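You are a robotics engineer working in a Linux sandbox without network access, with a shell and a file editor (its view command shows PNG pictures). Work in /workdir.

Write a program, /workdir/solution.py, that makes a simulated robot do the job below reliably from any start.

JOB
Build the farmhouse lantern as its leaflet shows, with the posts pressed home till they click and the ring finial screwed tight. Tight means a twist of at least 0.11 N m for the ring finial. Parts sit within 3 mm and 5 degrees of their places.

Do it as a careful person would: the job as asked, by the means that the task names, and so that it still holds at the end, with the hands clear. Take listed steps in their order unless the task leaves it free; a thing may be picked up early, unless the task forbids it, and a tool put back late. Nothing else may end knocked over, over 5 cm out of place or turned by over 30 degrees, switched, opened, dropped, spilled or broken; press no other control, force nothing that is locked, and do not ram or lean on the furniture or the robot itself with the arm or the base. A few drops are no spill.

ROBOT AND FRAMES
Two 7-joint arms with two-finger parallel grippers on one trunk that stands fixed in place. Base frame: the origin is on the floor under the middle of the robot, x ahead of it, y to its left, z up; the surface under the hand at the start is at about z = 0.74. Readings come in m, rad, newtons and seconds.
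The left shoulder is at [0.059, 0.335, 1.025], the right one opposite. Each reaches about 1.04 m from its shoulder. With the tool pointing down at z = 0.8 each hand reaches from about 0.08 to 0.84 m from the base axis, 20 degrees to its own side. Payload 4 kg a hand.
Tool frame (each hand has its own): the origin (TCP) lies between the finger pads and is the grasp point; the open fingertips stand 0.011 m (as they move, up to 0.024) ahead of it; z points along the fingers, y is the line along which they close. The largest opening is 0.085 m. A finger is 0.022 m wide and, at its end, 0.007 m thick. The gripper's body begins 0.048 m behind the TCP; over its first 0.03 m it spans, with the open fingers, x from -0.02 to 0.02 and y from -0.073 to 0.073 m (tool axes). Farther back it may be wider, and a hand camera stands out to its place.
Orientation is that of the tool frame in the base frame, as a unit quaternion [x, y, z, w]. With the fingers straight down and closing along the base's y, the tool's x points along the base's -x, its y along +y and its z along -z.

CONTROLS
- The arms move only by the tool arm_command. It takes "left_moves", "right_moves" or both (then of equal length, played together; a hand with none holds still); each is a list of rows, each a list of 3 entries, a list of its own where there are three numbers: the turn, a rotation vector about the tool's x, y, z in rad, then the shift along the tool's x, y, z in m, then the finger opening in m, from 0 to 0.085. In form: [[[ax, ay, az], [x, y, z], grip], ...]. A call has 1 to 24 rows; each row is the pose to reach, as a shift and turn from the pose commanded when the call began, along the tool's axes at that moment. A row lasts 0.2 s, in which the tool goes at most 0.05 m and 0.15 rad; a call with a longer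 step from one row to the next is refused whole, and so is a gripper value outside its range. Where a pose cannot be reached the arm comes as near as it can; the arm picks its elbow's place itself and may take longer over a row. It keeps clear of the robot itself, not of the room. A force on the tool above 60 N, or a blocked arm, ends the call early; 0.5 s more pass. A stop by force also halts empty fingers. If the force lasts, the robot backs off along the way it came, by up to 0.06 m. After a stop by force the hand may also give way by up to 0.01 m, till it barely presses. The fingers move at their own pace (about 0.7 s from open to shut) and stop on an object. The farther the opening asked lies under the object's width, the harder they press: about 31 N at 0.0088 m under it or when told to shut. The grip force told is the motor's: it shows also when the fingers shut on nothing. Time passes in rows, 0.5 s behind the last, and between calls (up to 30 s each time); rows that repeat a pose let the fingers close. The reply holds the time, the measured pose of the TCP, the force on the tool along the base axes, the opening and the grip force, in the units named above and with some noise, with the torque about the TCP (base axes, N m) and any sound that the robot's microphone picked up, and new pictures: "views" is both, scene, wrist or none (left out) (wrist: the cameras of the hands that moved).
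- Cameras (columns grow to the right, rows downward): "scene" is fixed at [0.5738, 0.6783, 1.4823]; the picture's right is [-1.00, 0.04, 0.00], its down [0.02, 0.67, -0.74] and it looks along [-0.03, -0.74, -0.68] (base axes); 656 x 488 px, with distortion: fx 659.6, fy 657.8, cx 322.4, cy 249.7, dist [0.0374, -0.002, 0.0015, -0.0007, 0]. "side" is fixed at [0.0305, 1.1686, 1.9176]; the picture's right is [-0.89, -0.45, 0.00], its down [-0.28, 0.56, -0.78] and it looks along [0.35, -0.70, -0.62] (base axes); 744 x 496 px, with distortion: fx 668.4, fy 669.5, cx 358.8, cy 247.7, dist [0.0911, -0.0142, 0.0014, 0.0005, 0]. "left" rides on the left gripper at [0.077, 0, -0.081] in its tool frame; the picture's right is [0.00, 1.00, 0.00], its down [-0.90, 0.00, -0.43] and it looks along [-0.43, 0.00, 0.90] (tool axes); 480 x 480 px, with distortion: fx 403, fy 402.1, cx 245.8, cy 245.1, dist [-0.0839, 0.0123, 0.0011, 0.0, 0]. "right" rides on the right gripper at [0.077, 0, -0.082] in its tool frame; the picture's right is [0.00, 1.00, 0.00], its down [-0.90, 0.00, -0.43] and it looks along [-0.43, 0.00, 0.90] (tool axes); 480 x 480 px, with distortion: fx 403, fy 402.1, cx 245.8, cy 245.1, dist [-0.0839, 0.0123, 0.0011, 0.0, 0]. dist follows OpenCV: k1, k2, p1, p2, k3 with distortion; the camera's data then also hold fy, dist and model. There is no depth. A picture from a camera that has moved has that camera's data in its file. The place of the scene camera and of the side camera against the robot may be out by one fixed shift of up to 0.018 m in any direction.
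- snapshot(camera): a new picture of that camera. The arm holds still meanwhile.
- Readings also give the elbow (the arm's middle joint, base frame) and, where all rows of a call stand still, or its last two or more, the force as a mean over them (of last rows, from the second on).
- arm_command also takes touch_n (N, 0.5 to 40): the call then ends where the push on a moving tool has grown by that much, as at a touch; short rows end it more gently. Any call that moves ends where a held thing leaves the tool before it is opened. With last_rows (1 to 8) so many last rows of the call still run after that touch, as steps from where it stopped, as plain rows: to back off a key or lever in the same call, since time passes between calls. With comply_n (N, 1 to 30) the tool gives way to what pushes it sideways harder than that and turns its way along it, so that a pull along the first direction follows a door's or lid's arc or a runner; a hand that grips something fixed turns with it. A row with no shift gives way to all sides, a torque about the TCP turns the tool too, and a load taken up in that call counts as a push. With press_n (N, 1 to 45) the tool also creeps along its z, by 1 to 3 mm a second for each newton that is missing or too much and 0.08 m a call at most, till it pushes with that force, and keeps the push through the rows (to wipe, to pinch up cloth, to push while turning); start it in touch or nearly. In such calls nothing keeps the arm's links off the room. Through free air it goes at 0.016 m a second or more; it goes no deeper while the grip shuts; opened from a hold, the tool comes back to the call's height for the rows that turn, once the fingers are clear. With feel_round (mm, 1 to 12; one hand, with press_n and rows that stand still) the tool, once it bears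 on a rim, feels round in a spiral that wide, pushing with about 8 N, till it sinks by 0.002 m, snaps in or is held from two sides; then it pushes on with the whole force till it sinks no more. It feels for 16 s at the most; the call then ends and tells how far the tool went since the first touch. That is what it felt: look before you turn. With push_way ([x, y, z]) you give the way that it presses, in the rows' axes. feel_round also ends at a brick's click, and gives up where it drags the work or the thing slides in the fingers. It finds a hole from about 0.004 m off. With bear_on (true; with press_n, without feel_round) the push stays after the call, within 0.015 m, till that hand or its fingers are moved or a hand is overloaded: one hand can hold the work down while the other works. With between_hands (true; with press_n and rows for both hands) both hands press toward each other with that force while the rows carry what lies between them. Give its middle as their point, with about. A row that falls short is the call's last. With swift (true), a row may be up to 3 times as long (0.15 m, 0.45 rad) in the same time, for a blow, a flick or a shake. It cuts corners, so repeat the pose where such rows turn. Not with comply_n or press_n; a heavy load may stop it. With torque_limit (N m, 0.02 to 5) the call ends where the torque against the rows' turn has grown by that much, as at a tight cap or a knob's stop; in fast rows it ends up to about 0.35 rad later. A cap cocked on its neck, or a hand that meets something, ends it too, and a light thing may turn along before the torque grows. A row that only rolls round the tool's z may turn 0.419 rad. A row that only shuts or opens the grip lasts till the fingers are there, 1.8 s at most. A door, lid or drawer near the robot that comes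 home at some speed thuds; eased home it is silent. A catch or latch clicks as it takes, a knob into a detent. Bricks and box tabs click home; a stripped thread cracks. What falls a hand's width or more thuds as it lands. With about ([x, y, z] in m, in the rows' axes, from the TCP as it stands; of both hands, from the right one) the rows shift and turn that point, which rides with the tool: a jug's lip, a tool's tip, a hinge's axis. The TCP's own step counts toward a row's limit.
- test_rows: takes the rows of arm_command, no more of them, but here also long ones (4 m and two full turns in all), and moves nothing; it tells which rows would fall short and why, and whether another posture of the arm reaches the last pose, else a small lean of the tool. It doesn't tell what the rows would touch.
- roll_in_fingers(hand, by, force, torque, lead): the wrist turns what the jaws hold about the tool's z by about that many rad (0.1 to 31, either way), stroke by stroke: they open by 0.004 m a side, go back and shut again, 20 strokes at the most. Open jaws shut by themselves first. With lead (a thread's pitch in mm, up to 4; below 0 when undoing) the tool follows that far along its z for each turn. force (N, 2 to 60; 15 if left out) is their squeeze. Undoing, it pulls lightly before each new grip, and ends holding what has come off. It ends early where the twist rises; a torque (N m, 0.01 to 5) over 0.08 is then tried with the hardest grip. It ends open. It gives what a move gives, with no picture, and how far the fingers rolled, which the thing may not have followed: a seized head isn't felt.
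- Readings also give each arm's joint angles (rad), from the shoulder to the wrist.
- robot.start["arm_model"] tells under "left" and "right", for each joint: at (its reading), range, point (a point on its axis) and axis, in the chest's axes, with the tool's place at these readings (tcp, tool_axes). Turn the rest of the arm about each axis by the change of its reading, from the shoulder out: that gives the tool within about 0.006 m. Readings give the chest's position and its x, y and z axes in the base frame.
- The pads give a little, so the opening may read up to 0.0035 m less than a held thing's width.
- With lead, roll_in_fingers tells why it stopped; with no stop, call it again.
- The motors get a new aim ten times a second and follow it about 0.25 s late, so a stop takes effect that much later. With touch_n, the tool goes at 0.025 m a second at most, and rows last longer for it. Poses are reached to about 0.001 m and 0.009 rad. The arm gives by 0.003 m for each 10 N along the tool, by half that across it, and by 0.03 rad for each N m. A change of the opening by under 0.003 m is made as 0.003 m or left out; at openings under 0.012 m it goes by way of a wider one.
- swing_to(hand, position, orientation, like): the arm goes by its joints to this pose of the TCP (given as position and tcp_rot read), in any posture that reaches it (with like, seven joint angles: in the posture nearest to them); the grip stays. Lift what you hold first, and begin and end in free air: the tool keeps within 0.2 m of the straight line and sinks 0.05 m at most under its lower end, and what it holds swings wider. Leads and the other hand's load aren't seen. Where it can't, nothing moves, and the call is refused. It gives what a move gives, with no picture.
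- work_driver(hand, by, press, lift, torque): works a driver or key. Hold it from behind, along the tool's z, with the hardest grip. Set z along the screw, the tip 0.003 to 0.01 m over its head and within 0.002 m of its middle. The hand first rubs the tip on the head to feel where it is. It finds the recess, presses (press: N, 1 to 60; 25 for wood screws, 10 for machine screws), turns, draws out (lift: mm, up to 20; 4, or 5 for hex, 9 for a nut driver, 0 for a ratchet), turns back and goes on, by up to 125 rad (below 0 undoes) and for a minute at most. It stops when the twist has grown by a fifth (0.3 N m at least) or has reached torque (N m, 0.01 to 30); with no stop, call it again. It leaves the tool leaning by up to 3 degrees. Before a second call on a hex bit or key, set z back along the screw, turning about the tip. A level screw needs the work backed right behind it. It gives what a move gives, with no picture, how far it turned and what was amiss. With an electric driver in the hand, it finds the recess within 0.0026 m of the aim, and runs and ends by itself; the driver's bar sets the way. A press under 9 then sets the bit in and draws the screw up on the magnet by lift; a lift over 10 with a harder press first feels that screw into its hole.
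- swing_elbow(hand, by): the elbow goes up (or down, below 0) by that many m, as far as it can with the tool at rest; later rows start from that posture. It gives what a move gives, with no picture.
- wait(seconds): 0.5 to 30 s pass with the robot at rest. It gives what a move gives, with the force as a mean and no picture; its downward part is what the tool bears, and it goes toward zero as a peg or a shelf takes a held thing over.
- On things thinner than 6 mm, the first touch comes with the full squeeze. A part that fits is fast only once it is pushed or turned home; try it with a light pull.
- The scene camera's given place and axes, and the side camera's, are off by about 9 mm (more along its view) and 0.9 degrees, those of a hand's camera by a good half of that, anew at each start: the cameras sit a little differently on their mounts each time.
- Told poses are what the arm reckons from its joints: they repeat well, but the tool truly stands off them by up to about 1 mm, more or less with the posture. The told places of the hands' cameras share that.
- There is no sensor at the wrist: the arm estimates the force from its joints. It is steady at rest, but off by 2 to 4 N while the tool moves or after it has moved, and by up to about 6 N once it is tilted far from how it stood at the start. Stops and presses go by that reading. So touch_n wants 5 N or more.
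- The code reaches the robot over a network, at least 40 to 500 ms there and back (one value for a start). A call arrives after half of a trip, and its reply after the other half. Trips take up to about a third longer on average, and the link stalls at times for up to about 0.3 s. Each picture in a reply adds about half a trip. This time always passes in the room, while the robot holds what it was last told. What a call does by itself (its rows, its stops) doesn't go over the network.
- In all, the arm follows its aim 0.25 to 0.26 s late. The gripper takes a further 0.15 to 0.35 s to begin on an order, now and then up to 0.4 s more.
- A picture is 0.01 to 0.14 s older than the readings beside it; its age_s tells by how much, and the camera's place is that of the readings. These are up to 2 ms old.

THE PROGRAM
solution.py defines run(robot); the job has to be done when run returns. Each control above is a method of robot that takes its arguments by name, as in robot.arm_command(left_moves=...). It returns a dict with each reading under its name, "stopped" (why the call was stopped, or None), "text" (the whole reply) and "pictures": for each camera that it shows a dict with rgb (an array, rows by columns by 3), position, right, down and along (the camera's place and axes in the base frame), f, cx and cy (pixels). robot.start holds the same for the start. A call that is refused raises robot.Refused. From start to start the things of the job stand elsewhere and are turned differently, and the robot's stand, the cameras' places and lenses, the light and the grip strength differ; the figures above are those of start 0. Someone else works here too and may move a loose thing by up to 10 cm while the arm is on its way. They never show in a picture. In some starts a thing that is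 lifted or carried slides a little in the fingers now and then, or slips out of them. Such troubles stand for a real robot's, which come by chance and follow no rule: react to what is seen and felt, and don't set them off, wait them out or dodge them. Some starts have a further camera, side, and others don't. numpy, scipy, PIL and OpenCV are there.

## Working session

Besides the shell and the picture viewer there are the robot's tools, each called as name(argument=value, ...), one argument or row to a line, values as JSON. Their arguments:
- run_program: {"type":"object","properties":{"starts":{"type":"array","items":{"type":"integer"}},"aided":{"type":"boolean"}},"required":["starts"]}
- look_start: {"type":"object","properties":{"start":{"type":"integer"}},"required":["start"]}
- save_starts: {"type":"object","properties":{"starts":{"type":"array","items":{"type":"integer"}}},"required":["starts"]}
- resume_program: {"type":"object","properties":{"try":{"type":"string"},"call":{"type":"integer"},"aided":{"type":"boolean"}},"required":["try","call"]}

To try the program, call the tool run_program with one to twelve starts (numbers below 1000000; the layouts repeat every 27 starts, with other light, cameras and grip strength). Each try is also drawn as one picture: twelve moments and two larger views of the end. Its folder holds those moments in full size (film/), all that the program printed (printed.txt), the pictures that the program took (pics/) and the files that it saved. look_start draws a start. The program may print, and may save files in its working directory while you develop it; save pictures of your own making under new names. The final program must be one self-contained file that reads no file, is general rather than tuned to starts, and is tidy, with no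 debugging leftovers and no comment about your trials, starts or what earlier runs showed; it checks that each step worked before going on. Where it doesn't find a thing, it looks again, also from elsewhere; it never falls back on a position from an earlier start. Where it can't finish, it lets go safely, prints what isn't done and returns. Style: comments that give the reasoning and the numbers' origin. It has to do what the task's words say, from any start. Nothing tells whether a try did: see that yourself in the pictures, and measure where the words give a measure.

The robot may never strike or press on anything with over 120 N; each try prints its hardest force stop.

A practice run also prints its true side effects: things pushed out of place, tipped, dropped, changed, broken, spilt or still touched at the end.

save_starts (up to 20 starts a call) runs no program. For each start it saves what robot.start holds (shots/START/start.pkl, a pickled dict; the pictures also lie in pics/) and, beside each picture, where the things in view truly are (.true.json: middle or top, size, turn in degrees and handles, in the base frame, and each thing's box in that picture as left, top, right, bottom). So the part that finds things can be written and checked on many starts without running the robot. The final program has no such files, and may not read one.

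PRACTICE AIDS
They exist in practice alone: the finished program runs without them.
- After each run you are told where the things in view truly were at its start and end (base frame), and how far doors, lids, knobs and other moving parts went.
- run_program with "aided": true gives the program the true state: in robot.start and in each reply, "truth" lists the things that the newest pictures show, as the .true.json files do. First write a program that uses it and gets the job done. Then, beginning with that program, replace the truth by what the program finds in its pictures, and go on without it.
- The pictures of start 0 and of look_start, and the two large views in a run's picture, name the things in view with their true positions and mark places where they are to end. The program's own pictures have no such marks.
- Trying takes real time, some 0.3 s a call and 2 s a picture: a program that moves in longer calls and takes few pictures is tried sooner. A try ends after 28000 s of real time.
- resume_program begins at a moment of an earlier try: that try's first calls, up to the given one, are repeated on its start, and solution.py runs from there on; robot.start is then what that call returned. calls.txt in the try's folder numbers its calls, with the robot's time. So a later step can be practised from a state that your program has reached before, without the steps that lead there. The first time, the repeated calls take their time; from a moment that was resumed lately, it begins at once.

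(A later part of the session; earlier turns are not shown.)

```bash
cd /workdir && cat src/j_job.py
```

```text
# ------------------------------------------------------------------------------------------
# The leaflet's steps
# ------------------------------------------------------------------------------------------

class Unfinished(Exception):
    """A step has failed too often."""


class Builder(Worker):
    TRIES = 10

    def __init__(self, robot):
        super().__init__(robot)
        self.seat = None          # the seat that is being filled
        self.hand = self.right    # the hand that set the last part in

    # -- trying again --

    def persist(self, what, step, *arguments, tries=TRIES):
        """Do a step; after a mishap put things in order and try again. A fit that breaks down on a
        hopeless picture calls for a fresh look just as well."""
        for attempt in range(tries):
            if attempt % 6 == 0:
                self.left.misses, self.right.misses = [], []
            try:
                if attempt:
                    self.recover(attempt)
                result = step(*arguments)
                print(f"done: {what}")
                return result
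            except (Mishap, ValueError, cv2.error) as mishap:
                print(f"{what}: {mishap}")
        raise Unfinished(what)

    def check_hands(self):
        """A hand that carries nothing opens, lest it pull at what it was working on."""
        for hand in self.hands:
            if hand.load and hand.opening < hand.load.width - 4.5 * MM:
                self.strike(hand.load)
            if not hand.load:
                hand.grip(max(hand.order, 24 * MM))

    def look_in_seat(self, views, bar):
        """A missing part may have dropped into its seat. Chance fits agree by up to 0.45, so a fit
        that poor counts only once the part has been seen nowhere else."""
        for part in self.scene.loose(self.seat.kind):
            if norm(self.seat.error(part.T)[:3, 3]) < 6 * MM:
                self.gauge_free(part, self.seat, views, 0.6)
        if self.seat.kind in self.scene.missing():
            part = Part(self.seat.kind, self.seat.T)
            self.scene.parts.append(part)
            if not self.gauge_free(part, self.seat, views, bar):
                self.scene.parts.remove(part)

    def recover(self, attempt):
        """Find out how things stand now."""
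        scene = self.scene
        self.check_hands()
        if self.seat and attempt % 3 == 2:
            for part in scene.loose(self.seat.kind):
                self.strike(part)
        scene.wary = scene.base is None or bool(scene.missing())
        for hand in self.hands:
            self.get_clear(hand)
        if self.seat is None:
            return
        views = self.find_lantern()
        self.look_in_seat(views, 0.6)
        known, glimpses, self.glimpses = list(scene.parts), self.glimpses, []
        self.search(views + glimpses, scene.last_seen)
        for part in scene.loose():
            if part not in known:
                self.examine(part)
        self.look_in_seat(views, 0.4)
        for hand in self.hands:
            if hand.load and attempt % 3 == 0:
                with suppress(NoWay):
                    self.move_aside(hand.load)

    def leave_off(self):
        """Put down what is held, and take both hands out of the way."""
        for hand in self.hands:
            try:
                self.check_hands()
                if hand.load:
                    self.move_aside(hand.load)
            except Mishap as mishap:
                print(f"putting down: {mishap}")
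        for hand in self.hands:
            try:
                if hand.load:
                    hand.glide(raised(hand.T, -0.3), step=2 * MM, touch_n=TOUCH)
                    self.let_go(hand, hand.opening + 12 * MM)
                self.park(hand)
            except Mishap as mishap:
                print(f"parking: {mishap}")

    # -- parts that are set in --

    def candidates(self, seat):
        """The loose parts for a seat. One that lies on the base is in the way of the others."""
        parts = self.scene.loose(seat.kind)
        if not parts:
            raise Mishap(f"no {seat.kind.name} is to be seen")
        return [p for p in parts if np.abs(apply(inv(self.scene.base.T), p.middle)[:2]).max() < 68 * MM] or parts

    def fetch(self, seat):
        """Get a part into a hand, in a grip in which it can be set in."""
        scene, kind = self.scene, seat.kind
        straight = kind.entry - kind.early + 3 * MM
        for _ in range(5):
            for hand in self.hands:
                plan = hand.load and hand.load.kind is kind and held_plan(scene, hand, seat.goals, straight)
                if plan:
                    return plan
                if hand.load:
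                    self.move_aside(hand.load)
            parts = self.candidates(seat)
            with suppress(Askew):
                if plan := best_plan(scene, self.hands, parts, kind.grasps, seat.goals, straight):
                    self.approach(plan)
                    self.watch(plan, seat, [plan.take.back, plan.take.up, plan.leave.up, plan.leave.back])
                    self.take(plan)
                    return plan
                if plans := kind is not FINIAL and handover_plans(scene, self.hands, parts[0], seat.goals[0], straight):
                    self.hand_over(*plans, seat)
                else:
                    self.move_aside(parts[0])
        raise Mishap(f"no hand can set the {kind.name} in")

    def bring(self, seat):
        """Fetch a part and set it into its seat, with the other hand looking on. If the part has
        slid far in the fingers on the way, the hand needs another stance."""
        for _ in range(3):
            plan = self.fetch(seat)
            hand = self.hand = plan.hand
            self.travel(hand, plan.leave.up.tools[-1], plan.leave.up.joints)
            if plan.take is None or hand.other.is_parked:
                self.watch(plan, seat, [plan.leave.up, plan.leave.back])
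            self.align(plan.part, seat)
            if np.less(apart(inv(plan.part.local), plan.grasp.T), (8 * MM, 7 * DEG)).all():
                break
        self.insert(plan.part, seat)
        return plan

    def install(self, seat):
        part = next((p for p in self.scene.loose(seat.kind) if seat.holds(p.T)), None)
        if part is None:
            plan = self.bring(seat)
            part = plan.part
            self.let_go(plan.hand, plan.leave.opening)
            if not self.gauge_free(part, seat, [plan.hand.look(), plan.hand.other.look()]):
                self.lose(part, f"the {part.kind.name} isn't at its seat")
            if not seat.holds(part.T):
                raise Mishap(f"the {part.kind.name} doesn't sit right")
        self.count_in(part, seat)
        return part

    def fit_part(self, what, kind, anchor, offset):
        self.seat = Seat(kind, anchor, offset)
        return self.persist(what, self.install, self.seat)

    def centre_wreath(self, wreath):
        """The wreath lands anywhere in its play, which is as wide as the job allows. If it lies
        far to one side, push it in with the side of the shut fingers."""
        base = self.scene.base
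        seat = Seat(WREATH, base, np.eye(4))
        for _ in range(3):
            off = (wreath.T - base.T)[:3, 3] * [1, 1, 0]
            if norm(off) < 1.4 * MM:
                return
            # The wreath's radius and half a finger's width, with the fingertips 3 mm over the base.
            there = base.T[:3, 3] + unit(off) * (45 + 11) * MM + (3 * MM + fingertip(0)) * Z
            away = unit(off) * (norm(off) + 4 * MM)
            turns = np.array([(side, skew) for side in (0, 180) for skew in (0, 10, -10)])
            tools = [tool_pose(there + away, heading(off) + (side + skew) * DEG, 0.0) for side, skew in turns]
            hand = self.reach_in(tools, np.abs(turns[:, 1]) / 10, 0.0, self.hand)
            start = hand.aim
            hand.glide(shift(-away) @ start, step=1 * MM, touch_n=TOUCH)
            hand.glide(start, step=4 * MM)
            self.get_clear(hand)
            hand.grip(WIDE_OPEN)
            self.gauge_free(wreath, seat, [hand.look(), hand.other.look()])
            self.count_in(wreath, seat)

    def press_home(self, post, clicks):
        """A post slides in the fingers before its catch takes, so push on its top with the
        fingertips, astride the dowel. The hand leans a little, so that a known edge of the
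        tips bears, and that edge goes over the post's axis; more lean makes the wrist give."""
        if self.line.clicks > clicks:
            return
        top, opening = apply(post.T, (POST_LENGTH + 4) * MM * Z), 12 * MM
        turns = np.array([(yaw, lean) for yaw in range(-90, 91, 15) for lean in (3, 6, 9, 12, 16)])
        tools = [tool_pose(top, yaw * DEG, lean * DEG) @ shift(9.5 * MM, 0, -fingertip(opening)) for yaw, lean in turns]
        hand = self.reach_in(tools, (turns[:, 1] / 6) ** 2, opening, self.hand)
        above = hand.aim
        touched = hand.glide(raised(above, -16 * MM), step=1 * MM, touch_n=TOUCH)
        for force in (26, 38):
            # The catch takes at about 16 N. The post has 2 mm to go; a hand that went further has slid off.
            if touched and self.line.clicks == clicks and hand.T[2, 3] > above[2, 3] - 9 * MM:
                hand.press(force, rows=8)
        hand.glide(raised(hand.T, 45 * MM), step=10 * MM)
        if self.line.clicks == clicks:
            raise Mishap("the post doesn't click")

    # -- the finial --

    ROUND_RING = 60 * MM     # an opening that clears the ring, which is 43 mm across
    STROKE_END = 100 * DEG   # of the wrist's roll, whose ends are at 175 degrees either way
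    # The twist reads -0.1 to 0.25 N m while the finial runs free, so 0.42 is at least 0.17 N m: well
    # over the 0.11 asked for, and well under the 0.8 that the thread bears. The loose lantern would
    # turn along at 0.2 N m; pressed onto the board with 25 N it holds about 0.7.
    TIGHT, HOLD_DOWN = 0.42, 25

    def clear_round_base(self):
        """Move what lies so near the base that no hand could get at it once the lantern is up."""
        scene = self.scene
        lantern = Body([Solid(box(68, 68, -24, POST_LENGTH + 20), box(25, 25, 200, 220))], scene.base.T)
        bodies = scene.obstacles(*scene.parts) + [lantern]
        for part in [p for p in scene.parts if p.kind in (ROOF, DISC, FINIAL)]:
            sites = (Site(hand, part.kind, part.kind.grasps, part.T, 20 * MM, bodies) for hand in self.hands)
            stances = (site.best(g) for site in sites for g in range(len(site.grasps)))
            if part.host or not any(stance and stance.cost < 6 for stance in stances):
                self.move_aside(part)

    def straddle(self, finial, seat):
        """Lower open fingers over the ring, with the other hand looking on from the side. Returns the first."""
        sites = [Site(hand, FINIAL, ASTRIDE, finial.T, 0.0, self.scene.obstacles(finial), cant=2) for hand in self.hands]
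        plans = [Plan(site.hand, finial, grasp, site.best(g), site.best(g)) for site in sites for g, grasp in enumerate(ASTRIDE) if site.best(g)]
        plan = min(plans, key=lambda plan: plan.take.cost, default=None)
        if plan is None:
            raise Mishap("no hand reaches the ring from above")
        self.approach(plan)
        self.watch(plan, seat, [plan.take.back])
        if plan.hand.glide(plan.take.back.tools[0], step=5 * MM, touch_n=TOUCH + 2):
            raise Mishap("the fingers met something on the way to the ring")
        return plan.hand

    def look_at_ring(self, hand, finial, seat):
        """Open, roll the wrist back by half a turn, and see how the ring stands."""
        hand.grip(self.ROUND_RING)
        hand.note_aim(None)
        if hand.rolled > 25 * DEG:
            hand.roll(-np.pi, 20 * DEG)
        caught = seat.to_go(finial.T) < seat.CAUGHT
        if not (self.gauge_free(finial, seat, [hand.look(), hand.other.look()]) and seat.holds(finial.T)):
            if caught:
                raise Mishap("the finial can't be made out")
            self.lose(finial, "the finial doesn't stand on the stud")

    @staticmethod
    def square_up(hand, finial, seat, higher):
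        """Set the fingers square to the ring. Their tips would be only 1.8 mm over its foot, so a little higher."""
        tool = min((seat.home(finial.T) @ grasp.T for grasp in ASTRIDE), key=lambda T: apart(T, hand.T)[1])
        hand.glide(hand.eased(raised(tool, higher), finial.middle, 8 * DEG), step=4 * MM, turn_step=0.14)

    def stands_firm(self, hand):
        """The twist reads too unsteadily in a move, so turn on in small steps and read it at rest.
        From its seat the finial takes 18 degrees to come tight."""
        hand.press(self.HOLD_DOWN)
        for _ in range(6):
            if hand.twist < self.TIGHT:
                hand.roll(4 * DEG, 2 * DEG, press_n=self.HOLD_DOWN)
        return hand.twist >= self.TIGHT

    def wring(self, hand, force):
        """Grip the ring, bear down and turn to the end of the stroke. True if it came tight before."""
        hand.grip(0.0)
        if not 4 * MM < hand.opening < 10 * MM:
            raise Mishap("the fingers didn't shut on the ring")
        hand.press(force)
        tight, limit = False, 0.3 if force == self.HOLD_DOWN else 0.45
        for _ in range(5):
            if hand.rolled < self.STROKE_END - 2 * DEG and not tight:
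                stopped = hand.roll(min(self.STROKE_END - hand.rolled, 120 * DEG), 5 * DEG, press_n=force, torque_limit=limit)
                tight = (stopped or hand.twist > limit) and self.stands_firm(hand)
        # A light press, so that the fingers don't dive when they open. It leaves the commanded pose 5 mm deep.
        hand.press(7)
        hand.grip(self.ROUND_RING)
        hand.play([raised(hand.aim, 5 * MM)])
        return tight

    def screw_on(self, seat):
        """Half a turn at a time. The thread is started under a light push. While the finial runs
        free, the fingers stay 12 mm apart and drive the ring like a fork, which puts no side load
        on the loose roof. For the last two strokes or so they grip it and hold the lantern down."""
        finial = (self.scene.fitted(FINIAL) or [self.install(seat)])[0]
        hand = self.straddle(finial, seat)
        self.look_at_ring(hand, finial, seat)
        to_go = seat.LENGTH
        for stroke in range(24):
            to_go = min(to_go, seat.to_go(finial.T))
            caught, forked = to_go < seat.CAUGHT, 1.2 * MM < to_go < seat.CAUGHT
            self.square_up(hand, finial, seat, (3 if forked else 1) * MM)
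            start, lag, tight = hand.rolled, 13 * DEG * forked, False   # the ring's play in the fork
            if forked:
                hand.grip(12 * MM)
                hand.roll(self.STROKE_END - start, 12 * DEG)
            else:
                tight = self.wring(hand, self.HOLD_DOWN if caught else 7 if stroke < 4 else 15)
            to_go -= caught * seat.LEAD * max(hand.rolled - start - lag, 0.0) / (2 * np.pi)
            yaw = yaw_of(inv(seat.T) @ hand.T @ inv(ASTRIDE[0].T)) + lag
            finial.local = inv(self.scene.base.T) @ seat.T @ upright((max(to_go, 0.0) - seat.LENGTH) * Z, yaw)
            self.look_at_ring(hand, finial, seat)
            if tight and seat.to_go(finial.T) > 1.8 * MM:
                raise Mishap("the finial jams before it is down on the disc")
            if tight:
                self.get_clear(hand)
                return
        raise Mishap("the finial isn't tight")

    def build(self):
        self.persist("finding the parts", self.survey)
        base = self.scene.base
        holder = self.fit_part("candle holder", HOLDER, base, shift(-12 * MM * Z))
        wreath = self.fit_part("wreath", WREATH, holder, shift(12 * MM * Z))
        self.persist("centring the wreath", self.centre_wreath, wreath)
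        self.fit_part("candle", CANDLE, holder, shift(4 * MM * Z))
        with suppress(Unfinished):
            self.persist("making room round the base", self.clear_round_base, tries=3)
        # Far ones first, so that no hand has to reach over what stands already.
        for number, (x, y) in enumerate(CORNERS, 1):
            clicks = self.line.clicks
            post = self.fit_part(f"post {number}", POST, base, shift(x * MM, y * MM, 0))
            self.persist(f"pressing post {number} home", self.press_home, post, clicks)
        for number, side in enumerate((0, -90, 90, 180), 1):
            self.fit_part(f"panel {number}", PANEL, base, turn(side * DEG * Z) @ shift(PITCH * MM * X))
        frame = self.fit_part("top frame", FRAME, base, shift(POST_LENGTH * MM * Z))
        roof = self.fit_part("roof", ROOF, frame, shift(4 * MM * Z))
        self.fit_part("disc", DISC, roof, shift(DISC_SEAT * MM * Z))
        self.seat = Thread(FINIAL, roof, shift(((DISC_SEAT + 10) * MM + Thread.LENGTH) * Z))
        self.persist("ring finial", self.screw_on, self.seat)


def run(robot):
    builder = Builder(robot)
    try:
        builder.build()
        print("The lantern is built.")
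    except Unfinished as step:
        print(f"Not done: {step}, and the steps after it.")
    finally:
        builder.leave_off()
```

```bash
cd /workdir && cat src/f_scene.py
```

```text
# ------------------------------------------------------------------------------------------
# What is known of the table
# ------------------------------------------------------------------------------------------

class Part:
    """One part. Its pose is kept relative to its host: the hand that holds it, the base that it
    is fitted to, or nothing while it lies loose."""

    def __init__(self, kind, T):
        self.kind, self.host, self.local = kind, None, T
        self.width = 0.0      # between the pads, when it was taken
        self.proof = 0.0      # how well the looks so far bear out which end is its top
        self.anchor = None    # the part that carries it, once it is fitted
        self.place = None     # the middle of its seat, in that part's frame

    @property
    def T(self):
        return self.local if self.host is None else self.host.T @ self.local

    @property
    def middle(self):
        return apply(self.T, self.kind.shape.middle)

    def pass_to(self, host):
        self.local = self.T if host is None else inv(host.T) @ self.T
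        self.host = host

    def settle(self, T):
        """Whatever a fit says, a fitted part sits level and within its play, give or take 0.5 mm."""
        home, play = self.anchor.T @ self.place, self.kind.play + 0.5 * MM
        error = inv(home) @ T
        self.local = inv(self.host.T) @ home @ upright(np.clip(error[:3, 3], -play, play) * [1, 1, 0], yaw_of(error))

    def body(self):
        return Body(self.kind.shape.solids, self.T)


def board_shape():
    """Origin: the middle of the top face. Its rear edge merges with the leaflet's foot."""
    s = Shape()
    s.solid(box(165, 420, -9, 0))
    s.edge((-165, -420, 0), (-165, 420, 0), Z, -X)
    for side in (1, -1):
        s.edge((-165, side * 420, 0), (165, side * 420, 0), Z, side * Y)
    return s


BOARD = board_shape()
# Round the board: the table, the leaflet on its stand, the walls behind it and to its right, and a shelf overhead.
TABLE = [Solid(box(520, 900, -60, -9))]
LEAFLET = [Solid(box(100, 215, -9, -3, 268), box(15, 215, 250, 260, 353))]
WALLS = [Solid(box(1000, 50, -100, 1500, 0, -660)), Solid(box(50, 1000, -100, 1500, 420)), Solid(box(130, 1000, 730, 770, 270))]
# On the board: a pin, the disc's block, the racks of the posts and the panels, and two rails.
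FIXTURES = ([Solid(circle(3, 0, -130, -118, 8), circle(3, 8.5, -130, -118, 8)), Solid(box(13.5, 13.5, 0, 8, -125, 118)),
             Solid(box(122.5, 20, 0, 16, -7.5, 190))] + [Solid(box(10, 55, 0, 15, x, 320)) for x in (-105, -40, 25, 90)]
            + [Solid(box(35, 4, 0, 8, 75, y)) for y in (-281, -389)])
TRUNK = [Solid(box(200, 450, 0, 900))]
UNSEEN = [Solid(box(330, 700, 0, 160))]   # as high as a post in its rack
LIFTED = {POST: 4 * MM, DISC: 8 * MM}      # by the rack and the block
KIT = [(FRAME, 1), (ROOF, 1), (WREATH, 1), (CANDLE, 1), (PANEL, 4), (POST, 4), (HOLDER, 1), (DISC, 1), (FINIAL, 1)]


def shaken(view, turn_sigma=0.08 * DEG, shift_sigma=0.6 * MM):
    """A view's chain with the error of the arm's told pose as an unknown."""
    return [view.chain[0], Unknown(np.eye(4), turn_sigma, shift_sigma)] + view.chain[1:]


# A fitted pose, the share of its edges that the pictures show, and how much edge there should be.
Fit = namedtuple("Fit", "T edges length")


class Scene:
    # Silhouette and edges score up to 1 each. Together, parts in place score 1.3 to 2, or less when
    # half hidden; a part of another kind scores up to 1.3, and chance fits stay under 0.95.
    SURE, LIKELY, POSSIBLE = 1.45, 1.15, 0.95
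    CELL = 0.05

    def __init__(self, table_height):
        self.board = shift(0.6, 0, table_height + 9 * MM)
        self.base = None
        self.parts = []
        self.wary, self.last_seen = True, None

    def loose(self, kind=None):
        return [p for p in self.parts if p.host is None and p is not self.base and kind in (None, p.kind)]

    def fitted(self, *kinds):
        return [p for p in self.parts if p.host is self.base and (p.kind in kinds or not kinds)]

    def missing(self):
        return [kind for kind, count in KIT if sum(p.kind is kind for p in self.parts) < count]

    def others(self, *but):
        return [p.body() for p in self.parts if p not in but]

    def obstacles(self, *but):
        """All that a hand has to keep off. While a part is missing it may be anywhere on the table."""
        return ([Body(p.kind.shape.solids, p.T, 2 * MM if p.host is None else 0) for p in self.parts if p not in but]
                + [Body(TABLE + BOARD.solids, self.board), Body(LEAFLET, self.board, 8 * MM), Body(WALLS, self.board, 20 * MM),
                   Body(FIXTURES, self.board, 1.5 * MM), Body(TRUNK, np.eye(4))] + [Body(UNSEEN, self.board)] * self.wary)

    def scans(self, views, kind, *but):
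        known = self.others(*but) + ([Body(LEAFLET, self.board)] if self.base else [])
        return [Scan(view, kind.colour, uncovered(view, known)) for view in views]

    def keen_scan(self, view, kind):
        """A scan that also shows a part in front of parts of another colour: those may hide it, but if
        its colour shows on them, it lies in front. The white base shows only round holder and wreath."""
        known, white = uncovered(view, [Body(LEAFLET, self.board)]), kind.colour == self.base.kind.colour
        mat = self.fitted(HOLDER, WREATH) * white
        for part in set(self.parts) - set(mat):
            shown = view.colours[kind.colour] * (part.kind.colour != kind.colour)
            if part is self.base and white:
                shown = 1 - grown(uncovered(view, [p.body() for p in mat]), 5)
            known = known * np.maximum(uncovered(view, [part.body()]), shown)
        return Scan(view, kind.colour, known)

    def resting(self, kind, T):
        """The pose, moved up or down to lie on the board or the table."""
        corners = apply(T, kind.shape.corners)
        on_board = (np.abs(apply(inv(self.board), corners)[:, :2]) < BOARD.corners.max(0)[:2]).all(1) | (self.base is None)
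        lift = (self.board[2, 3] - np.where(on_board, 0, 9 * MM) - corners[:, 2]).max()
        return raised(T, lift + (LIFTED.get(kind, 0) if tilt_of(T) < 0.3 else 0))

    def guesses(self, kind, scans, rests, centre, radius):
        """Where the silhouettes of a kind fit the views best, over all places and turns."""
        shape, found = kind.shape, []
        steps = np.arange(-radius, radius + 1e-6, self.CELL)
        cells = [centre + [x, y, 0] for x in steps for y in steps if 0.25 < centre[0] + x < self.board[0, 3] + 0.35]
        for rest in rests:
            lying = rest @ shift(-shape.middle)
            period = 2 * np.pi if tilt_of(rest) > 0.3 else 2 * np.pi / kind.turns if kind.turns else 1e-3
            # Turn in steps that move the outermost point by 5 mm.
            count = int(np.ceil(period * norm(apply(lying, shape.corners)[:, :2]).max() / (5 * MM)))
            for cell in cells:
                first = self.resting(kind, upright(cell) @ lying)
                for scan in scans:
                    if scan.promising(shape, first, 0.6 * self.CELL):
                        turned = [turn_about(cell, Z * period * k / count) @ first for k in range(count)]
                        found += sorted((scan.slide(shape, T, 0.6 * self.CELL) for T in turned), key=lambda f: -f[0])[:2]
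        distinct = []
        for score, T in sorted(found, key=lambda f: -f[0]):
            if score > 0.25 and all(not self.alike(kind, T, other) for other in distinct):
                distinct.append(T)
        return distinct

    @staticmethod
    def alike(kind, A, B, distance=8 * MM, angle=20 * DEG):
        return norm(apply(A, kind.shape.middle) - apply(B, kind.shape.middle)) < distance and apart(kind.nearest(A, B), B)[1] < angle

    def fitting(self, kind, T, views, others, spread, lean):
        """Fit a loose part's edges, starting from a guess."""
        middle = apply(T, kind.shape.middle)
        moved = Unknown(shift(middle), [lean, lean, 10 * DEG], [spread, spread, 0.7 * MM + lean * 0.02])
        chain = [moved, shift(-middle) @ T]
        sights = [Sight(view, kind.shape, backwards(shaken(view)) + chain, others) for view in views]
        sights = [sight for sight in sights if len(sight.samples) > 10]
        if not sights:
            return Fit(T, 0.0, 1.0)
        first = np.clip(max(1.2 * spread * s.view.focal[0] / norm(s.view.T[:3, 3] - middle) for s in sights), 4, 20)
        fit(sights, np.geomspace(first, 1.5, 8))
        return Fit(product(chain), agreement(sights, 1.5), sum(sight.vote.sum() for sight in sights if len(sight.samples)))

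    def refine(self, kind, T, views, but=(), spread=5 * MM):
        """The best fit near a guess. Most parts lie flat, so a fit that is free to tilt has to be
        clearly better. Edges that run side by side can trap a fit, so a poor one starts anew."""
        others, middle = self.others(*but), apply(T, kind.shape.middle)
        best = self.fitting(kind, T, views, others, spread, spread * 1.2 * DEG / MM)
        down = min((rest[2, :3] for rest in kind.rests), key=lambda up: angle_between(T[:3, :3] @ up, Z))
        flat = self.resting(kind, turn_about(middle, rotvec(swing(T[:3, :3] @ down, Z))) @ T)
        on_fixture = tilt_of(flat) > 30 * DEG and Room([Body(FIXTURES, self.board)]).gap(kind.shape.solids, flat, 0.0) < -2 * MM
        if apart(flat, T)[1] < 12 * DEG and abs(apply(flat, kind.shape.middle) - middle)[2] < 8 * MM and not on_fixture:
            bonus, radius = 0.06, norm((apply(flat, kind.shape.corners) - middle)[:, :2]).max()
            steps = [shift(4 * MM * np.array(way)) for way in ((0, 0, 0), X, -X, Y, -Y)]
            steps += [turn_about(middle, Z * by * MM / radius) for by in (5, -5, 10)]
            for step in steps:
                again = self.fitting(kind, step @ flat, views, others, min(spread, 3 * MM), 0.2 * DEG)
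                if again.edges + bonus > best.edges:
                    best, bonus = again, -0.06
                if best.edges > 0.85:
                    break
        return best

    def refine_askew(self, kind, T, views, but=(), spread=5 * MM):
        """As refine, but a part that fits poorly may also lie across the board's edge or lean on
        something. With so many starts, false fits agree by up to 0.75. What stands in a rack can't
        lean, though a post may be turned far otherwise, and a panel seen edge-on always fits poorly."""
        best, others = self.refine(kind, T, views, but, spread), self.others(*but)

        def best_of(start, turns):
            starts = [self.resting(kind, turn_about(apply(start, kind.shape.middle), by * DEG) @ start) for by in turns]
            return max((self.fitting(kind, S, views, others, 4 * MM, 8 * DEG) for S in starts), key=lambda found: found.edges)

        if kind is POST and best.edges < 0.8:
            best = max([best] + [self.refine(kind, T @ turn(Z * by * DEG), views, but, spread) for by in (30, -30)], key=lambda found: found.edges)
        if best.edges > (0.45 if kind in (POST, PANEL) and tilt_of(best.T) < 5 * DEG else 0.8):
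            return best
        leaning = best_of(best.T, [by * level(way * DEG) for by in (15, 30) for way in range(0, 360, 45)])
        leaning = best_of(leaning.T, [by * Z for by in (0, 10, -10, 20, -20)])
        return leaning if leaning.edges > max(best.edges + 0.12, 0.78) else best

    def way_round(self, part, views):
        """Over 0 if a part's marks show where its pose puts them, under 0 if they show with its ends swapped."""
        kind, others, balance = part.kind, self.others(part), 0.0
        for view in views:
            T = self.fitting(kind, part.T, [view], others, 1.5 * MM, 1 * DEG).T
            for sign, way in ((1, T), (-1, kind.upended(T))):
                hits, expected = Sight(view, kind.marks, backwards(view.chain) + [way], others).matched(1.2)
                balance += sign * (hits - expected / 2)
        return balance

    def coloured(self, part, T, views):
        """Whether a part at this pose has its colour wherever it is in sight. Of a true one 0.65 has, or more."""
        points = apply(T, np.vstack([(solid.points + solid.middle) / 2 for solid in part.kind.shape.solids]))
        seen = [sample(view.colours[part.kind.colour], view.project(points))[~view.hidden(points, self.others(part)) & view.inside(view.project(points))]
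                for view in views]
        return np.concatenate(seen + [[0.5]]).mean() > 0.3

    def gone(self, part, view):
        """Whether a view shows plainly that a part is not where it was."""
        score, share = verdict(self.scans([view], part.kind, part), part.kind.shape, part.T)
        return share > 0.6 and score < 0.2 and self.fitting(part.kind, part.T, [view], self.others(part), 2 * MM, 2 * DEG).edges < 0.35

    def stray(self, kind, views, scans, centre, reach):
        """The best fit near a point of a part that may lie anyhow, so long as something bears it; or None.
        Of two fits that agree alike, the one that accounts for more edges is the true one, or else
        the more upright one. Flat parts look the same upside down."""
        others, shape = self.others(), kind.shape
        room = Room(others + [Body(TABLE + BOARD.solids + FIXTURES, self.board)])

        def borne(T):
            return room.gap(shape.solids, T, 20 * MM) < 8 * MM and room.distances(apply(T, shape.corners)).min() > -8 * MM

        def best_of(starts, known=()):
            fits = [self.fitting(kind, T, views, others, 4 * MM, 6 * DEG) for T in starts if len(kind.rests) > 1 or T[2, 2] > 0]
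            fits = [found for found in fits if found.edges > 0.5 and borne(found.T)] + list(known)
            longest = max((found.length for found in fits), default=1.0)
            return max(fits, default=None, key=lambda found: (found.edges - 0.4) * found.length / longest
                       + 0.5 * verdict(scans, shape, found.T)[0] + 0.05 * found.T[2, 2])

        # A silhouette hardly tells one end from the other, or how a part is turned about its own axis.
        best = best_of(way for T in tumbled(scans, kind, centre, reach, 8) for way in (T, kind.upended(T)))
        return best and best_of((best.T @ turn(Z * by * DEG) for by in (0, 15, -15, 30, -30)), [best])

    def strays(self, kind, views):
        """Parts that lie on or against other things, wherever their colour clumps over the table: how well
        silhouette and edges fit, and the pose. Being so free, such fits agree 0.08 better by chance."""
        x, z, size = self.board[0, 3], self.board[2, 3], np.ptp(kind.shape.corners, axis=0).max()
        grid = lattice(*(np.arange(low, high, 8 * MM) for low, high in ((0.25, x + 0.25), (-0.6, 0.6), (z - 5 * MM, z + 0.26))))
        scans = [self.keen_scan(view, kind) for view in views]
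        fits = [self.stray(kind, views, scans, centre, max(24 * MM, 0.3 * size)) for centre in clumps(scans, grid, size, 3)]
        return [(verdict(scans, kind.shape, found.T)[0], found.edges - 0.08, found.T) for found in fits if found and found.edges > 0.6]

    def seek(self, kind, views, bar, count=1, fallen=False):
        """The poses of up to so many parts of a kind that the views show and nothing accounts for."""
        rests = kind.rests if fallen or kind is FINIAL else kind.rests[:1]
        scans = self.scans(views, kind)
        fits = [self.refine(kind, self.resting(kind, T), views) for T in self.guesses(kind, scans, rests, self.board[:3, 3], 0.65)[:2 * count + 3]]
        judged = [(verdict(scans, kind.shape, T)[0], edges, T) for T, edges, _ in fits]
        if fallen and sum(score > 0.6 and edges > 0.8 for score, edges, _ in judged) < count:
            judged += self.strays(kind, views)
        judged = [(score + edges, T) for score, edges, T in judged if score > 0.45 and edges > 0.35 and score + edges > bar]
        found, known = [], [p.T for p in self.parts if p.kind is kind]
        for _, T in sorted(judged, key=lambda j: -j[0]):
            if all(Room([Body(kind.shape.solids, other)]).gap(kind.shape.solids, T, MM) > -MM for other in known + found):
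                found.append(T)
        return found[:count]

    def take_stock(self, views, bars=(SURE, LIKELY), fallen=False):
        """Add the parts that are missing and that the views show. Sure ones go first, and of those
        the large ones, so that their pixels are accounted for before the others are looked for."""
        for bar in bars:
            for kind, count in KIT:
                lacking = count - sum(p.kind is kind for p in self.parts)
                if lacking:
                    self.parts += [Part(kind, T) for T in self.seek(kind, views, bar, lacking, fallen)]

    def levelled(self, T):
        """A pose of the base, set flat on the board, with its x axis the one that points ahead."""
        return upright([*T[:2, 3], self.board[2, 3] + 24 * MM], wrap(yaw_of(T), np.pi / 2))

    def calibrate(self, views):
        """Fit the base and both cameras' mounts together. Each view alone would let a mount's
        error pass for a shift of the base; views from several sides tell the two apart. From afar
        a camera's turn and shift look much the same, so then its own hand's pads join in."""
        base = Unknown(self.levelled(self.base.T), [0.05 * DEG, 0.05 * DEG, 3 * DEG], [10 * MM, 10 * MM, 3 * MM])
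        mounts = {view.hand: Unknown(view.hand.mount, 0.6 * DEG, 6 * MM) for view in views}
        pads = {hand: Unknown(np.eye(4), 0.1 * DEG, 0.25 * MM) for hand in mounts}
        for view in views:
            view.chain[1] = mounts[view.hand]
        far = [Sight(view, BASE.shape, backwards(shaken(view, 0.05 * DEG, 0.5 * MM)) + [base]) for view in views]
        fit(far, np.geomspace(20, 2, 8))
        near = [Sight(View(view.picture, view.chain), PADS, [Inverse(mounts[view.hand]), pads[view.hand]]) for view in views]
        fit(far + near, np.geomspace(24, 1.5, 12))
        for view in views:
            view.hand.mount = view.chain[1] = mounts[view.hand].T
        self.base.local = base.T
        return min(agreement(far), agreement(near))

    def find_board(self, views):
        """The base stands near the middle of the board, squared to it."""
        board = Unknown(upright(self.base.T[:3, 3] - 24 * MM * Z, wrap(yaw_of(self.base.T), np.pi / 2)) @ shift(20 * MM * X),
                        [1e-4, 1e-4, 3 * DEG], [20 * MM, 20 * MM, 1e-4])
        fit([Sight(view, BOARD, backwards(shaken(view)) + [board]) for view in views], (25, 18, 12, 8, 5, 3, 2))
        self.board = board.T

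    def lantern_guesses(self, views):
        """Poses from which to fit the lantern: where it was, round about there, since its many
        upright edges can trap a fit, and where its silhouette shows."""
        here, built = self.levelled(self.base.T), [self.base] + self.fitted()
        yield here
        yield from (here @ upright(10 * MM * level(k * np.pi / 3), yaw * DEG) for yaw in (0, -7, 7) for k in range(6))
        shape = Shape()
        for part in built:
            for solid in part.kind.shape.solids:
                shape.solid(apply(inv(self.base.T) @ part.T, solid.corners) / MM)
        kind = Kind("lantern", shape, "any", 4, [-Z])
        yield from self.guesses(kind, self.scans(views, kind, *built), [turn(Z * (yaw_of(here) - np.pi / 4))], here[:3, 3], 0.1)[:12]

    def follow_lantern(self, views):
        """Fit the base anew, with all that is built on it. False if it isn't to be seen."""
        best, found = 0.65, None
        for guess in self.lantern_guesses(views):
            base = Unknown(self.levelled(guess), [0.05 * DEG, 0.05 * DEG, 5 * DEG], [10 * MM, 10 * MM, 1 * MM])
            chains = {self.base: [base], **{part: [base, part.local] for part in self.fitted()}}
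            bodies = {part: Body(part.kind.shape.solids, product(chains.get(part, [part.T]))) for part in self.parts}
            eyes = [backwards(shaken(view)) for view in views]
            sights = [Sight(view, part.kind.shape, eye + chain, [body for p, body in bodies.items() if p is not part])
                      for part, chain in chains.items() if part.kind.colour == "white" for view, eye in zip(views, eyes)]
            fit(sights, np.geomspace(12, 1.5, 8))
            if agreement(sights) > best:
                best, found = agreement(sights), base.T
            if best > 0.8:
                break
        if found is not None:
            self.base.local = found
        return found is not None

    def bare_spots(self, view, count=3):
        """Places on the board with room round them, on which a picture shows nothing, not even a shadow's edge."""
        grid = apply(self.board, [(x, y, 0) for x in np.arange(-0.12, 0.121, 0.02) for y in np.arange(-0.38, 0.381, 0.02)])
        # A hand needs 40 mm beside the lantern, and can't reach what lies behind it.
        lantern = Body([Solid(box(210, 110, -24, 200, 100))], self.levelled(self.base.T))
        room = Room(self.others() + [Body(FIXTURES, self.board), lantern])
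        room = room.distances(grid + 10 * MM * Z).min(1)
        light = cv2.GaussianBlur(np.log(view.image.mean(2) + 6), (0, 0), 1.0)
        edges = cv2.morphologyEx(light, cv2.MORPH_GRADIENT, np.ones((5, 5)))
        pixels = view.project(grid[:, None] + np.vstack([circle(r, 0, count=24) for r in (3, 8, 13, 18, 23)]) * MM)
        cost = sample(edges, pixels).max(1) / 0.03 + np.maximum(0.07 - room, 0) / 0.008 + np.maximum(grid[:, 0] - 0.6, 0) / 0.06
        spots = []
        for k in np.argsort(cost):
            if room[k] > 0.03 and view.inside(pixels[k]).all() and all(norm(grid[k] - spot) > 0.05 for spot in spots):
                spots.append(grid[k])
        return spots[:count]
```

```bash
cd /workdir && cat src/c_parts.py
```

```text
# ------------------------------------------------------------------------------------------
# The kit. All measures are in mm, taken from close pictures of the parts and from the jaws.
# ------------------------------------------------------------------------------------------

PITCH = 52.0          # sockets, dowels and panels lie this far from the lantern's axis
POST_LENGTH = 130.0   # from shoulder to top, without tenon and dowel
CHIMNEY_TOP = 65.3    # above the roof's lip
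DISC_SEAT = 66.1      # the disc's underside is rounded off, and stands that much higher
STUD_TOP = 83.0
CORNERS = [(a * PITCH, b * PITCH) for a in (1, -1) for b in (1, -1)]


def base_shape():
    """Origin: the middle of the top face."""
    s = Shape()
    s.loft(rectangle(68, 68, -24), rectangle(68, 68, 0), "high")
    s.loft(circle(27.8, -12), circle(27.8, 0), "high", hole=True)
    for x, y in CORNERS:
        s.loft(rectangle(6.4, 6.4, -12, x, y), rectangle(6.4, 6.4, 0, x, y), "high", hole=True)
    return s


def holder_shape():
    """Both edges of the rim count, or a fit would take the outer one for the inner one."""
    s = Shape(dark=True)
    s.loft(circle(27, 0), circle(27, 26), "low sides")
    s.dark = False
    s.loft(circle(27, 0), circle(27, 26), "high", solid=False)
    s.loft(circle(24, 4), circle(24, 26), "high", hole=True)
    return s


def wreath_shape():
    s = Shape(dark=True, leaves=4)
    s.torus(37, 8, shift(0, 0, 8), 96)
    return s


def candle_shape():
    s = Shape()
    s.loft(circle(23.4, 0), circle(23.4, 78))
    return s


def post_shape():
    """Origin: the shoulder over the tenon. Each side has a groove 7.2 wide and 4 deep."""
    s = Shape()
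    side = np.array([[10, -10, 0], [10, -3.6, 0], [6, -3.6, 0], [6, 3.6, 0], [10, 3.6, 0]])
    loop = np.vstack([apply(turn(Z * k * np.pi / 2), side) for k in range(4)])
    s.loft(loop, loop + Z * POST_LENGTH, solid=False)
    for x, y, _ in rectangle(6.8, 6.8, 0):
        s.solid(box(3.2, 3.2, 0, POST_LENGTH, x, y))
    s.solid(box(6, 6, 0, POST_LENGTH))
    s.loft(rectangle(5.5, 5.5, -11), rectangle(6, 6, 0), "low sides")
    s.loft(circle(4, POST_LENGTH), circle(4, POST_LENGTH + 8), "sides")
    s.solid(circle(4, POST_LENGTH + 8, count=8), circle(2.5, POST_LENGTH + 11, count=8))
    return s


def panel_shape():
    """Origin: the middle of the lower edge; x is across. Bars 10.5 x 6, diagonals 7 x 4."""
    s = Shape(dark=True)
    outline = np.array([(0, -43.5, 0), (0, 43.5, 0), (0, 45.5, 2), (0, 45.5, 129), (0, -45.5, 129), (0, -45.5, 2)])
    s.loft(outline - 3 * X, outline + 3 * X, solid=False)
    for sign in (1, -1):
        for window in ([(-31, -54), (31, -54), (0, -6.4)], [(35, -47.3), (35, 47.3), (4.2, 0)]):
            loop = np.array([(0, sign * y, 64.5 + sign * z) for y, z in window])
            for i, half in enumerate((3, 2, 2)):
                a, b = loop[i], loop[(i + 1) % 3]
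                for face in (X, -X):
                    s.edge(a + half * face, b + half * face, np.cross(X, b - a), face)
        s.solid(box(3, 5, 2, 129, 0, sign * 40.5))
        s.solid(box(3, 43.5, 59.5 + sign * 59.5, 69.5 + sign * 59.5))
        s.solid([(x, sign * y, 64.5 + y * 54.5 / 35.5 + z) for x in (2, -2) for y in (35.5, -35.5) for z in (6.4, -6.4)])
    return s


def frame_shape():
    s = Shape()
    s.loft(rectangle(68, 68, 0), rectangle(68, 68, 12), solid=False)
    s.loft(rectangle(40, 40, 0), rectangle(40, 40, 12), "high", hole=True)
    for x, y in CORNERS:
        s.loft(circle(4.55, 0, x, y), circle(4.55, 12, x, y), "high", hole=True)
    for side in (54, -54):
        s.solid(box(68, 14, 0, 12, 0, side))
        s.solid(box(14, 68, 0, 12, side, 0))
    return s


def roof_shape():
    """Origin: the middle of the lip's underside."""
    s = Shape(dark=True)
    eave, verge, neck = rectangle(56, 56, 8), rectangle(56, 56, 11.5), rectangle(16, 16, 42)
    s.loft(rectangle(38.7, 38.7, 0), rectangle(38.7, 38.7, 8), "low sides")
    s.loft(eave, verge, "low sides", above=neck)
    s.loft(verge, neck, "low sides", below=eave)
    s.loft(neck, rectangle(16, 16, CHIMNEY_TOP), "high sides")
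    s.dark = False
    s.loft(circle(3, CHIMNEY_TOP), circle(3, STUD_TOP - 1), "sides")
    return s


def disc_shape():
    s = Shape()
    s.loft(circle(25, 1), circle(25, 8.5), above=circle(23.5, 10))
    s.loft(circle(25, 8.5), circle(23.5, 10), "high", below=circle(25, 1))
    s.loft(circle(3.5, 0), circle(3.5, 10), "high", hole=True)
    return s


def finial_shape():
    """Origin: the middle of the foot's underside; the ring lies in the x-z plane."""
    s = Shape(dark=True)
    s.torus(18, 3.3, shift(0, 0, 32.3) @ turn(X * np.pi / 2), 48)
    s.loft(circle(11, 0, count=48), circle(8, 13.5, count=48))
    return s


def post_marks():
    """What tells a post's top from its foot: the dowel is thinner than the tenon."""
    s = Shape(spacing=0.5)
    s.loft(rectangle(5.5, 5.5, -11), rectangle(6, 6, 0), "sides")
    s.loft(circle(4, POST_LENGTH), circle(4, POST_LENGTH + 8), "sides")
    s.solid(box(10, 10, 0, POST_LENGTH))
    return s


def panel_marks():
    """A panel's lower corners are cut off by 2 mm, its upper ones are square."""
    s = Shape(dark=True, spacing=0.3)
    for a, b, normal in (((44, 0.5), (45, 1.5), (1, -1)), ((45.5, 128), (45.5, 128.7), (1, 0)), ((44.5, 129), (45.2, 129), (0, 1))):
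        for face in (1, -1):
            for side in (1, -1):
                s.edge((3 * face, side * a[0], a[1]), (3 * face, side * b[0], b[1]), (0, side * normal[0], normal[1]), face * X)
    return s


def candle_marks():
    """The wick."""
    s = Shape(spacing=0.5)
    s.loft(circle(0.8, 80.5, count=12), circle(0.8, 86, count=12), "sides")
    s.solid(circle(23.4, 0, count=24), circle(23.4, 78, count=24))
    return s


def fingertip(opening):
    """How far the fingertips stand ahead of the TCP: they swing on links 57 mm long."""
    return (24 - 57 + np.sqrt(57 ** 2 - (opening / MM / 2 - 6) ** 2)) * MM


class Grasp:
    """T is the tool's pose in the part's frame; cost is how much less sure it is than the best."""

    def __init__(self, T, width, cost):
        self.T, self.width, self.cost = T, width, cost


def pinch(point, closing, width, bites, leans, approach=-Z, cost=0.0):
    """Grasps that shut along closing on a point, with the fingertips so far beyond it (the first
    of the bites is best), and the hand leaning about that line by these degrees, either way."""
    grasps = []
    for way in (closing, -closing):
        square = pose(np.c_[np.cross(way, approach), way, approach], np.array(point) * MM)
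        for lean in sorted({sign * lean for lean in leans for sign in (1, -1)}):
            for rank, bite in enumerate(bites):
                T = square @ turn(Y * lean * DEG) @ shift(0, 0, bite * MM - fingertip(width * MM))
                grasps.append(Grasp(T, width * MM, cost + 0.5 * rank + (lean / 25) ** 2))
    return grasps


def nip(point, closing, width, bites, leans, approach, cost):
    """As pinch, for something flat on the board and a hand that leans far: only one corner of the
    22 mm wide pads gets down to it, so the bite counts to that corner."""
    grasps = []
    for lean, (rank, bite), sign in product_of(np.array(leans) * DEG, enumerate(bites), (1, -1)):
        corner = (bite * np.tan(lean) - min(bite / max(np.tan(lean), 1e-6), 22 * np.cos(lean))) / 2
        leant = shift(sign * corner * MM, 0, bite * MM) @ turn(Y * sign * lean) @ shift(sign * 11 * MM, 0, -fingertip(width * MM))
        grasps += [Grasp(pose(np.c_[np.cross(way, approach), way, approach], np.array(point) * MM) @ leant, width * MM, cost + 0.5 * rank + 2 * lean)
                   for way in (closing, -closing) if lean or sign > 0]
    return grasps


class Kind:
    """What is known of one sort of part beforehand.
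    turns:   how many turns about its z leave it the same (0: it is round)
    rests:   the directions in it that can point down when it lies still, the proper one first
    grasps:  those in which it can be set into the lantern
    lifts:   further grasps, for when it has fallen over
    entry:   how far above its seat it first meets the lantern
    feet:    the points that meet the lantern first
    early:   how far above its seat the way straight down ends
    play:    how far it can sit off the middle of its seat
    cant:    by how many degrees it can lean there, which helps an arm at full stretch
    marks:   the details that tell its ends apart, if they look alike from afar"""

    def __init__(self, name, shape, colour, turns, rests, grasps=(), lifts=(), entry=0.0, feet=((0, 0, 0),), early=0.0,
                 play=0.5, cant=3.0, marks=None):
        self.name, self.shape, self.colour, self.turns, self.marks = name, shape, colour, turns, marks
        self.grasps, self.lifts = list(grasps), list(lifts) + list(grasps)
        self.rests = [swing(unit(down), -Z) for down in rests]
        self.entry, self.feet, self.early, self.play = entry * MM, np.array(feet) * MM, early * MM, play * MM
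        self.cant = cant * DEG
        self.spins = np.array([turn(Z * 2 * np.pi * k / (turns or 24)) for k in range(turns or 24)])

    @property
    def on_board(self):
        """Lots of ways to leave it on the bare board, the best lot first. What is tall and thin stands
        only in a rack; if the hand can't lay it flat, it is leant over and let go. What lies is
        easiest to take again if its top points away from the robot."""
        size, yaws = np.ptp(self.shape.corners, axis=0), [turn(Z * yaw * DEG) for yaw in range(0, 360, 30)]
        lying = [yaw @ rest for yaw in yaws for rest in self.rests[1:]]
        lots = [[T for T in lying if unit(T[:2, 2])[0] > 0.4], lying]
        if size[2] < 4 * size.min():
            return [yaws[:12 // (self.turns or 12)]] + [lot for lot in lots if lot]
        return lots + [[yaw @ turn(Y * lean * DEG) for yaw in yaws] for lean in (65, 40)]

    def upended(self, T):
        return T @ turn_about(self.shape.middle, X * np.pi)

    def nearest(self, T, like):
        """The pose that puts the part where T does, turned about its axis to be most like another."""
        yaw = yaw_of(inv(T) @ like)
        return T @ turn(Z * (yaw - wrap(yaw, 2 * np.pi / self.turns) if self.turns else yaw))


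SLIGHT, STEEP, FAR = (0, 7, 14, 22), (0, 7, 14, 22, 30, 40, 50), (15, 30, 45, 60)

BASE = Kind("base", base_shape(), "white", 4, [-Z])
HOLDER = Kind("candle holder", holder_shape(), "black", 0, [-Z, X],
              pinch((0, 0, 21), Y, 54, (5, 3), SLIGHT),
              pinch((0, 0, 13), Y, 54, (8,), STEEP, X) + pinch((0, 0, 5), Y, 54, (4,), STEEP, Z),
              entry=12, play=0.8)
# The finger inside the wreath meets the holder's rim, so the wreath drops the last 12.5 mm.
WREATH = Kind("wreath", wreath_shape(), "green", 0, [-Z],
              pinch((0, 37, 8), Y, 18, (4, 2.5), SLIGHT), entry=16, early=12.5, play=3)
CANDLE = Kind("candle", candle_shape(), "white", 0, [-Z, X],
              pinch((0, 0, 58), Y, 46.7, (16, 10), STEEP),
              pinch((0, 0, 14), Y, 46.7, (10,), SLIGHT, X) + pinch((0, 0, 45), Y, 46.7, (10,), STEEP, X),
              entry=22.5, marks=candle_marks())
POST = Kind("post", post_shape(), "white", 4, [-Z, X],
            pinch((0, 0, 110), Y, 20, (18,), STEEP),
            pinch((0, 0, 45), Y, 20, (7, 4), SLIGHT, X) + pinch((0, 0, 20), Y, 20, (6, 3), SLIGHT, X, cost=1)
            + [grasp for z in (15, 45, 85, 115) for grasp in nip((0, 0, z), Y, 20, (7,), (0,) + FAR, X, cost=2)],
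            entry=11, feet=[(0, 0, -11)], play=0.3, marks=post_marks())
# A panel that lies is lifted by a bar, with one finger in a window; one that is on edge, by the faces of a bar.
BY_BAR = [grasp for point, closing in [((0, 0, z), Z) for z in (5, 124)] + [((0, y, z), Y) for y in (40.5, -40.5) for z in (50, 80)]
          for grasp in nip(point, closing, 10, (2, 1), (0,) + FAR, X, cost=(closing is Z) + 0.5 * (point[2] > 64))]
ON_EDGE = [grasp for point, approach in [((0, 0, 5), Z)] + [((0, 40.5, z), -Y) for z in (15, 55, 110)]
           for grasp in pinch(point, X, 6, (6,), (0, 15, 30, 45), approach, cost=1)]
PANEL = Kind("panel", panel_shape(), "black", 2, [-Z, X],
             pinch((0, 0, 122), X, 6, (14,), STEEP), BY_BAR + ON_EDGE,
             entry=POST_LENGTH, feet=[(0, 43, 0), (0, -43, 0)], marks=panel_marks())
FRAME = Kind("top frame", frame_shape(), "white", 4, [-Z],
             pinch((0, 54, 7), Y, 28, (3.5, 1.5, 0), SLIGHT + (30,)), nip((0, 54, 6), Y, 28, (4,), FAR, -Z, cost=2),
             entry=11, feet=[(x, y, 0) for x, y in CORNERS])
ROOF = Kind("roof", roof_shape(), "black", 4, [-Z, (0.8, 0, 0.6)],
            pinch((0, 0, 56), Y, 32, (8, 5), STEEP + (65, 80, 95)),
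            entry=8, feet=rectangle(38, 38, 0), play=1.2)
DISC = Kind("disc", disc_shape(), "white", 0, [-Z],
            pinch((0, 0, 5), Y, 50, (5, 3, 1.5), SLIGHT), nip((0, 0, 5), Y, 50, (3, 2), FAR, -Z, cost=2),
            entry=STUD_TOP - DISC_SEAT)
# The finial is taken from above by the faces of its ring; where it lies, across the ring, to be
# set on from the side. Lying, it tips by 9 degrees. Its thread begins 1.1 mm inside its foot.
RING = 32.3 * Z
ASTRIDE = pinch(RING, Y, 6.6, (17,), (0,))
OVER_RACK = pinch(RING, Y, 6.6, (13, 11), (0,), cost=1)   # the fingertips stay above a rack that it stands next to
SKEWS = {skew: apply(turn(Y * skew * DEG), X) for skew in (0, 15, -15, 30, -30, 40, -40)}
ACROSS = [grasp for skew, way in SKEWS.items() for grasp in pinch(RING, way, 42.6, (4, 3, 2), (0, 9, 18), Y, cost=1 + abs(skew) / 30)]
BY_RIM = [grasp for skew, way in SKEWS.items() for grasp in nip(RING, way, 42.6, (4, 3), FAR[1:], Y, cost=2 + abs(skew) / 30)]
# In a tight corner it is lifted by the wire, with one finger in the ring. A whole pad bears on its
# two edges there, and both have to reach 2 mm past the wire's middle, or they squeeze the ring out.
BY_WIRE = [grasp for way in (apply(turn(Y * skew * DEG), Z) for skew in range(-120, 121, 30))
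           for grasp in nip(RING + 15.5 * way, way, 11.5, (4, 3, 2.2), (0,), Y, cost=4)
           + nip(RING + 18 * way, way, 7.5, (3.5, 2.2), FAR[1:], Y, cost=4)]
# With the camera on the side of its foot, the hand would meet the roof.
FINIAL = Kind("ring finial", finial_shape(), "black", 2, [-Z, apply(turn(X * 8.8 * DEG), Y)],
              ASTRIDE + OVER_RACK + [grasp for grasp in ACROSS if grasp.T[2, 0] > 0],
              BY_RIM + BY_WIRE + [grasp for grasp in ACROSS if grasp.T[2, 0] < 0],
              entry=1.1, play=0.3, cant=4.5)
```

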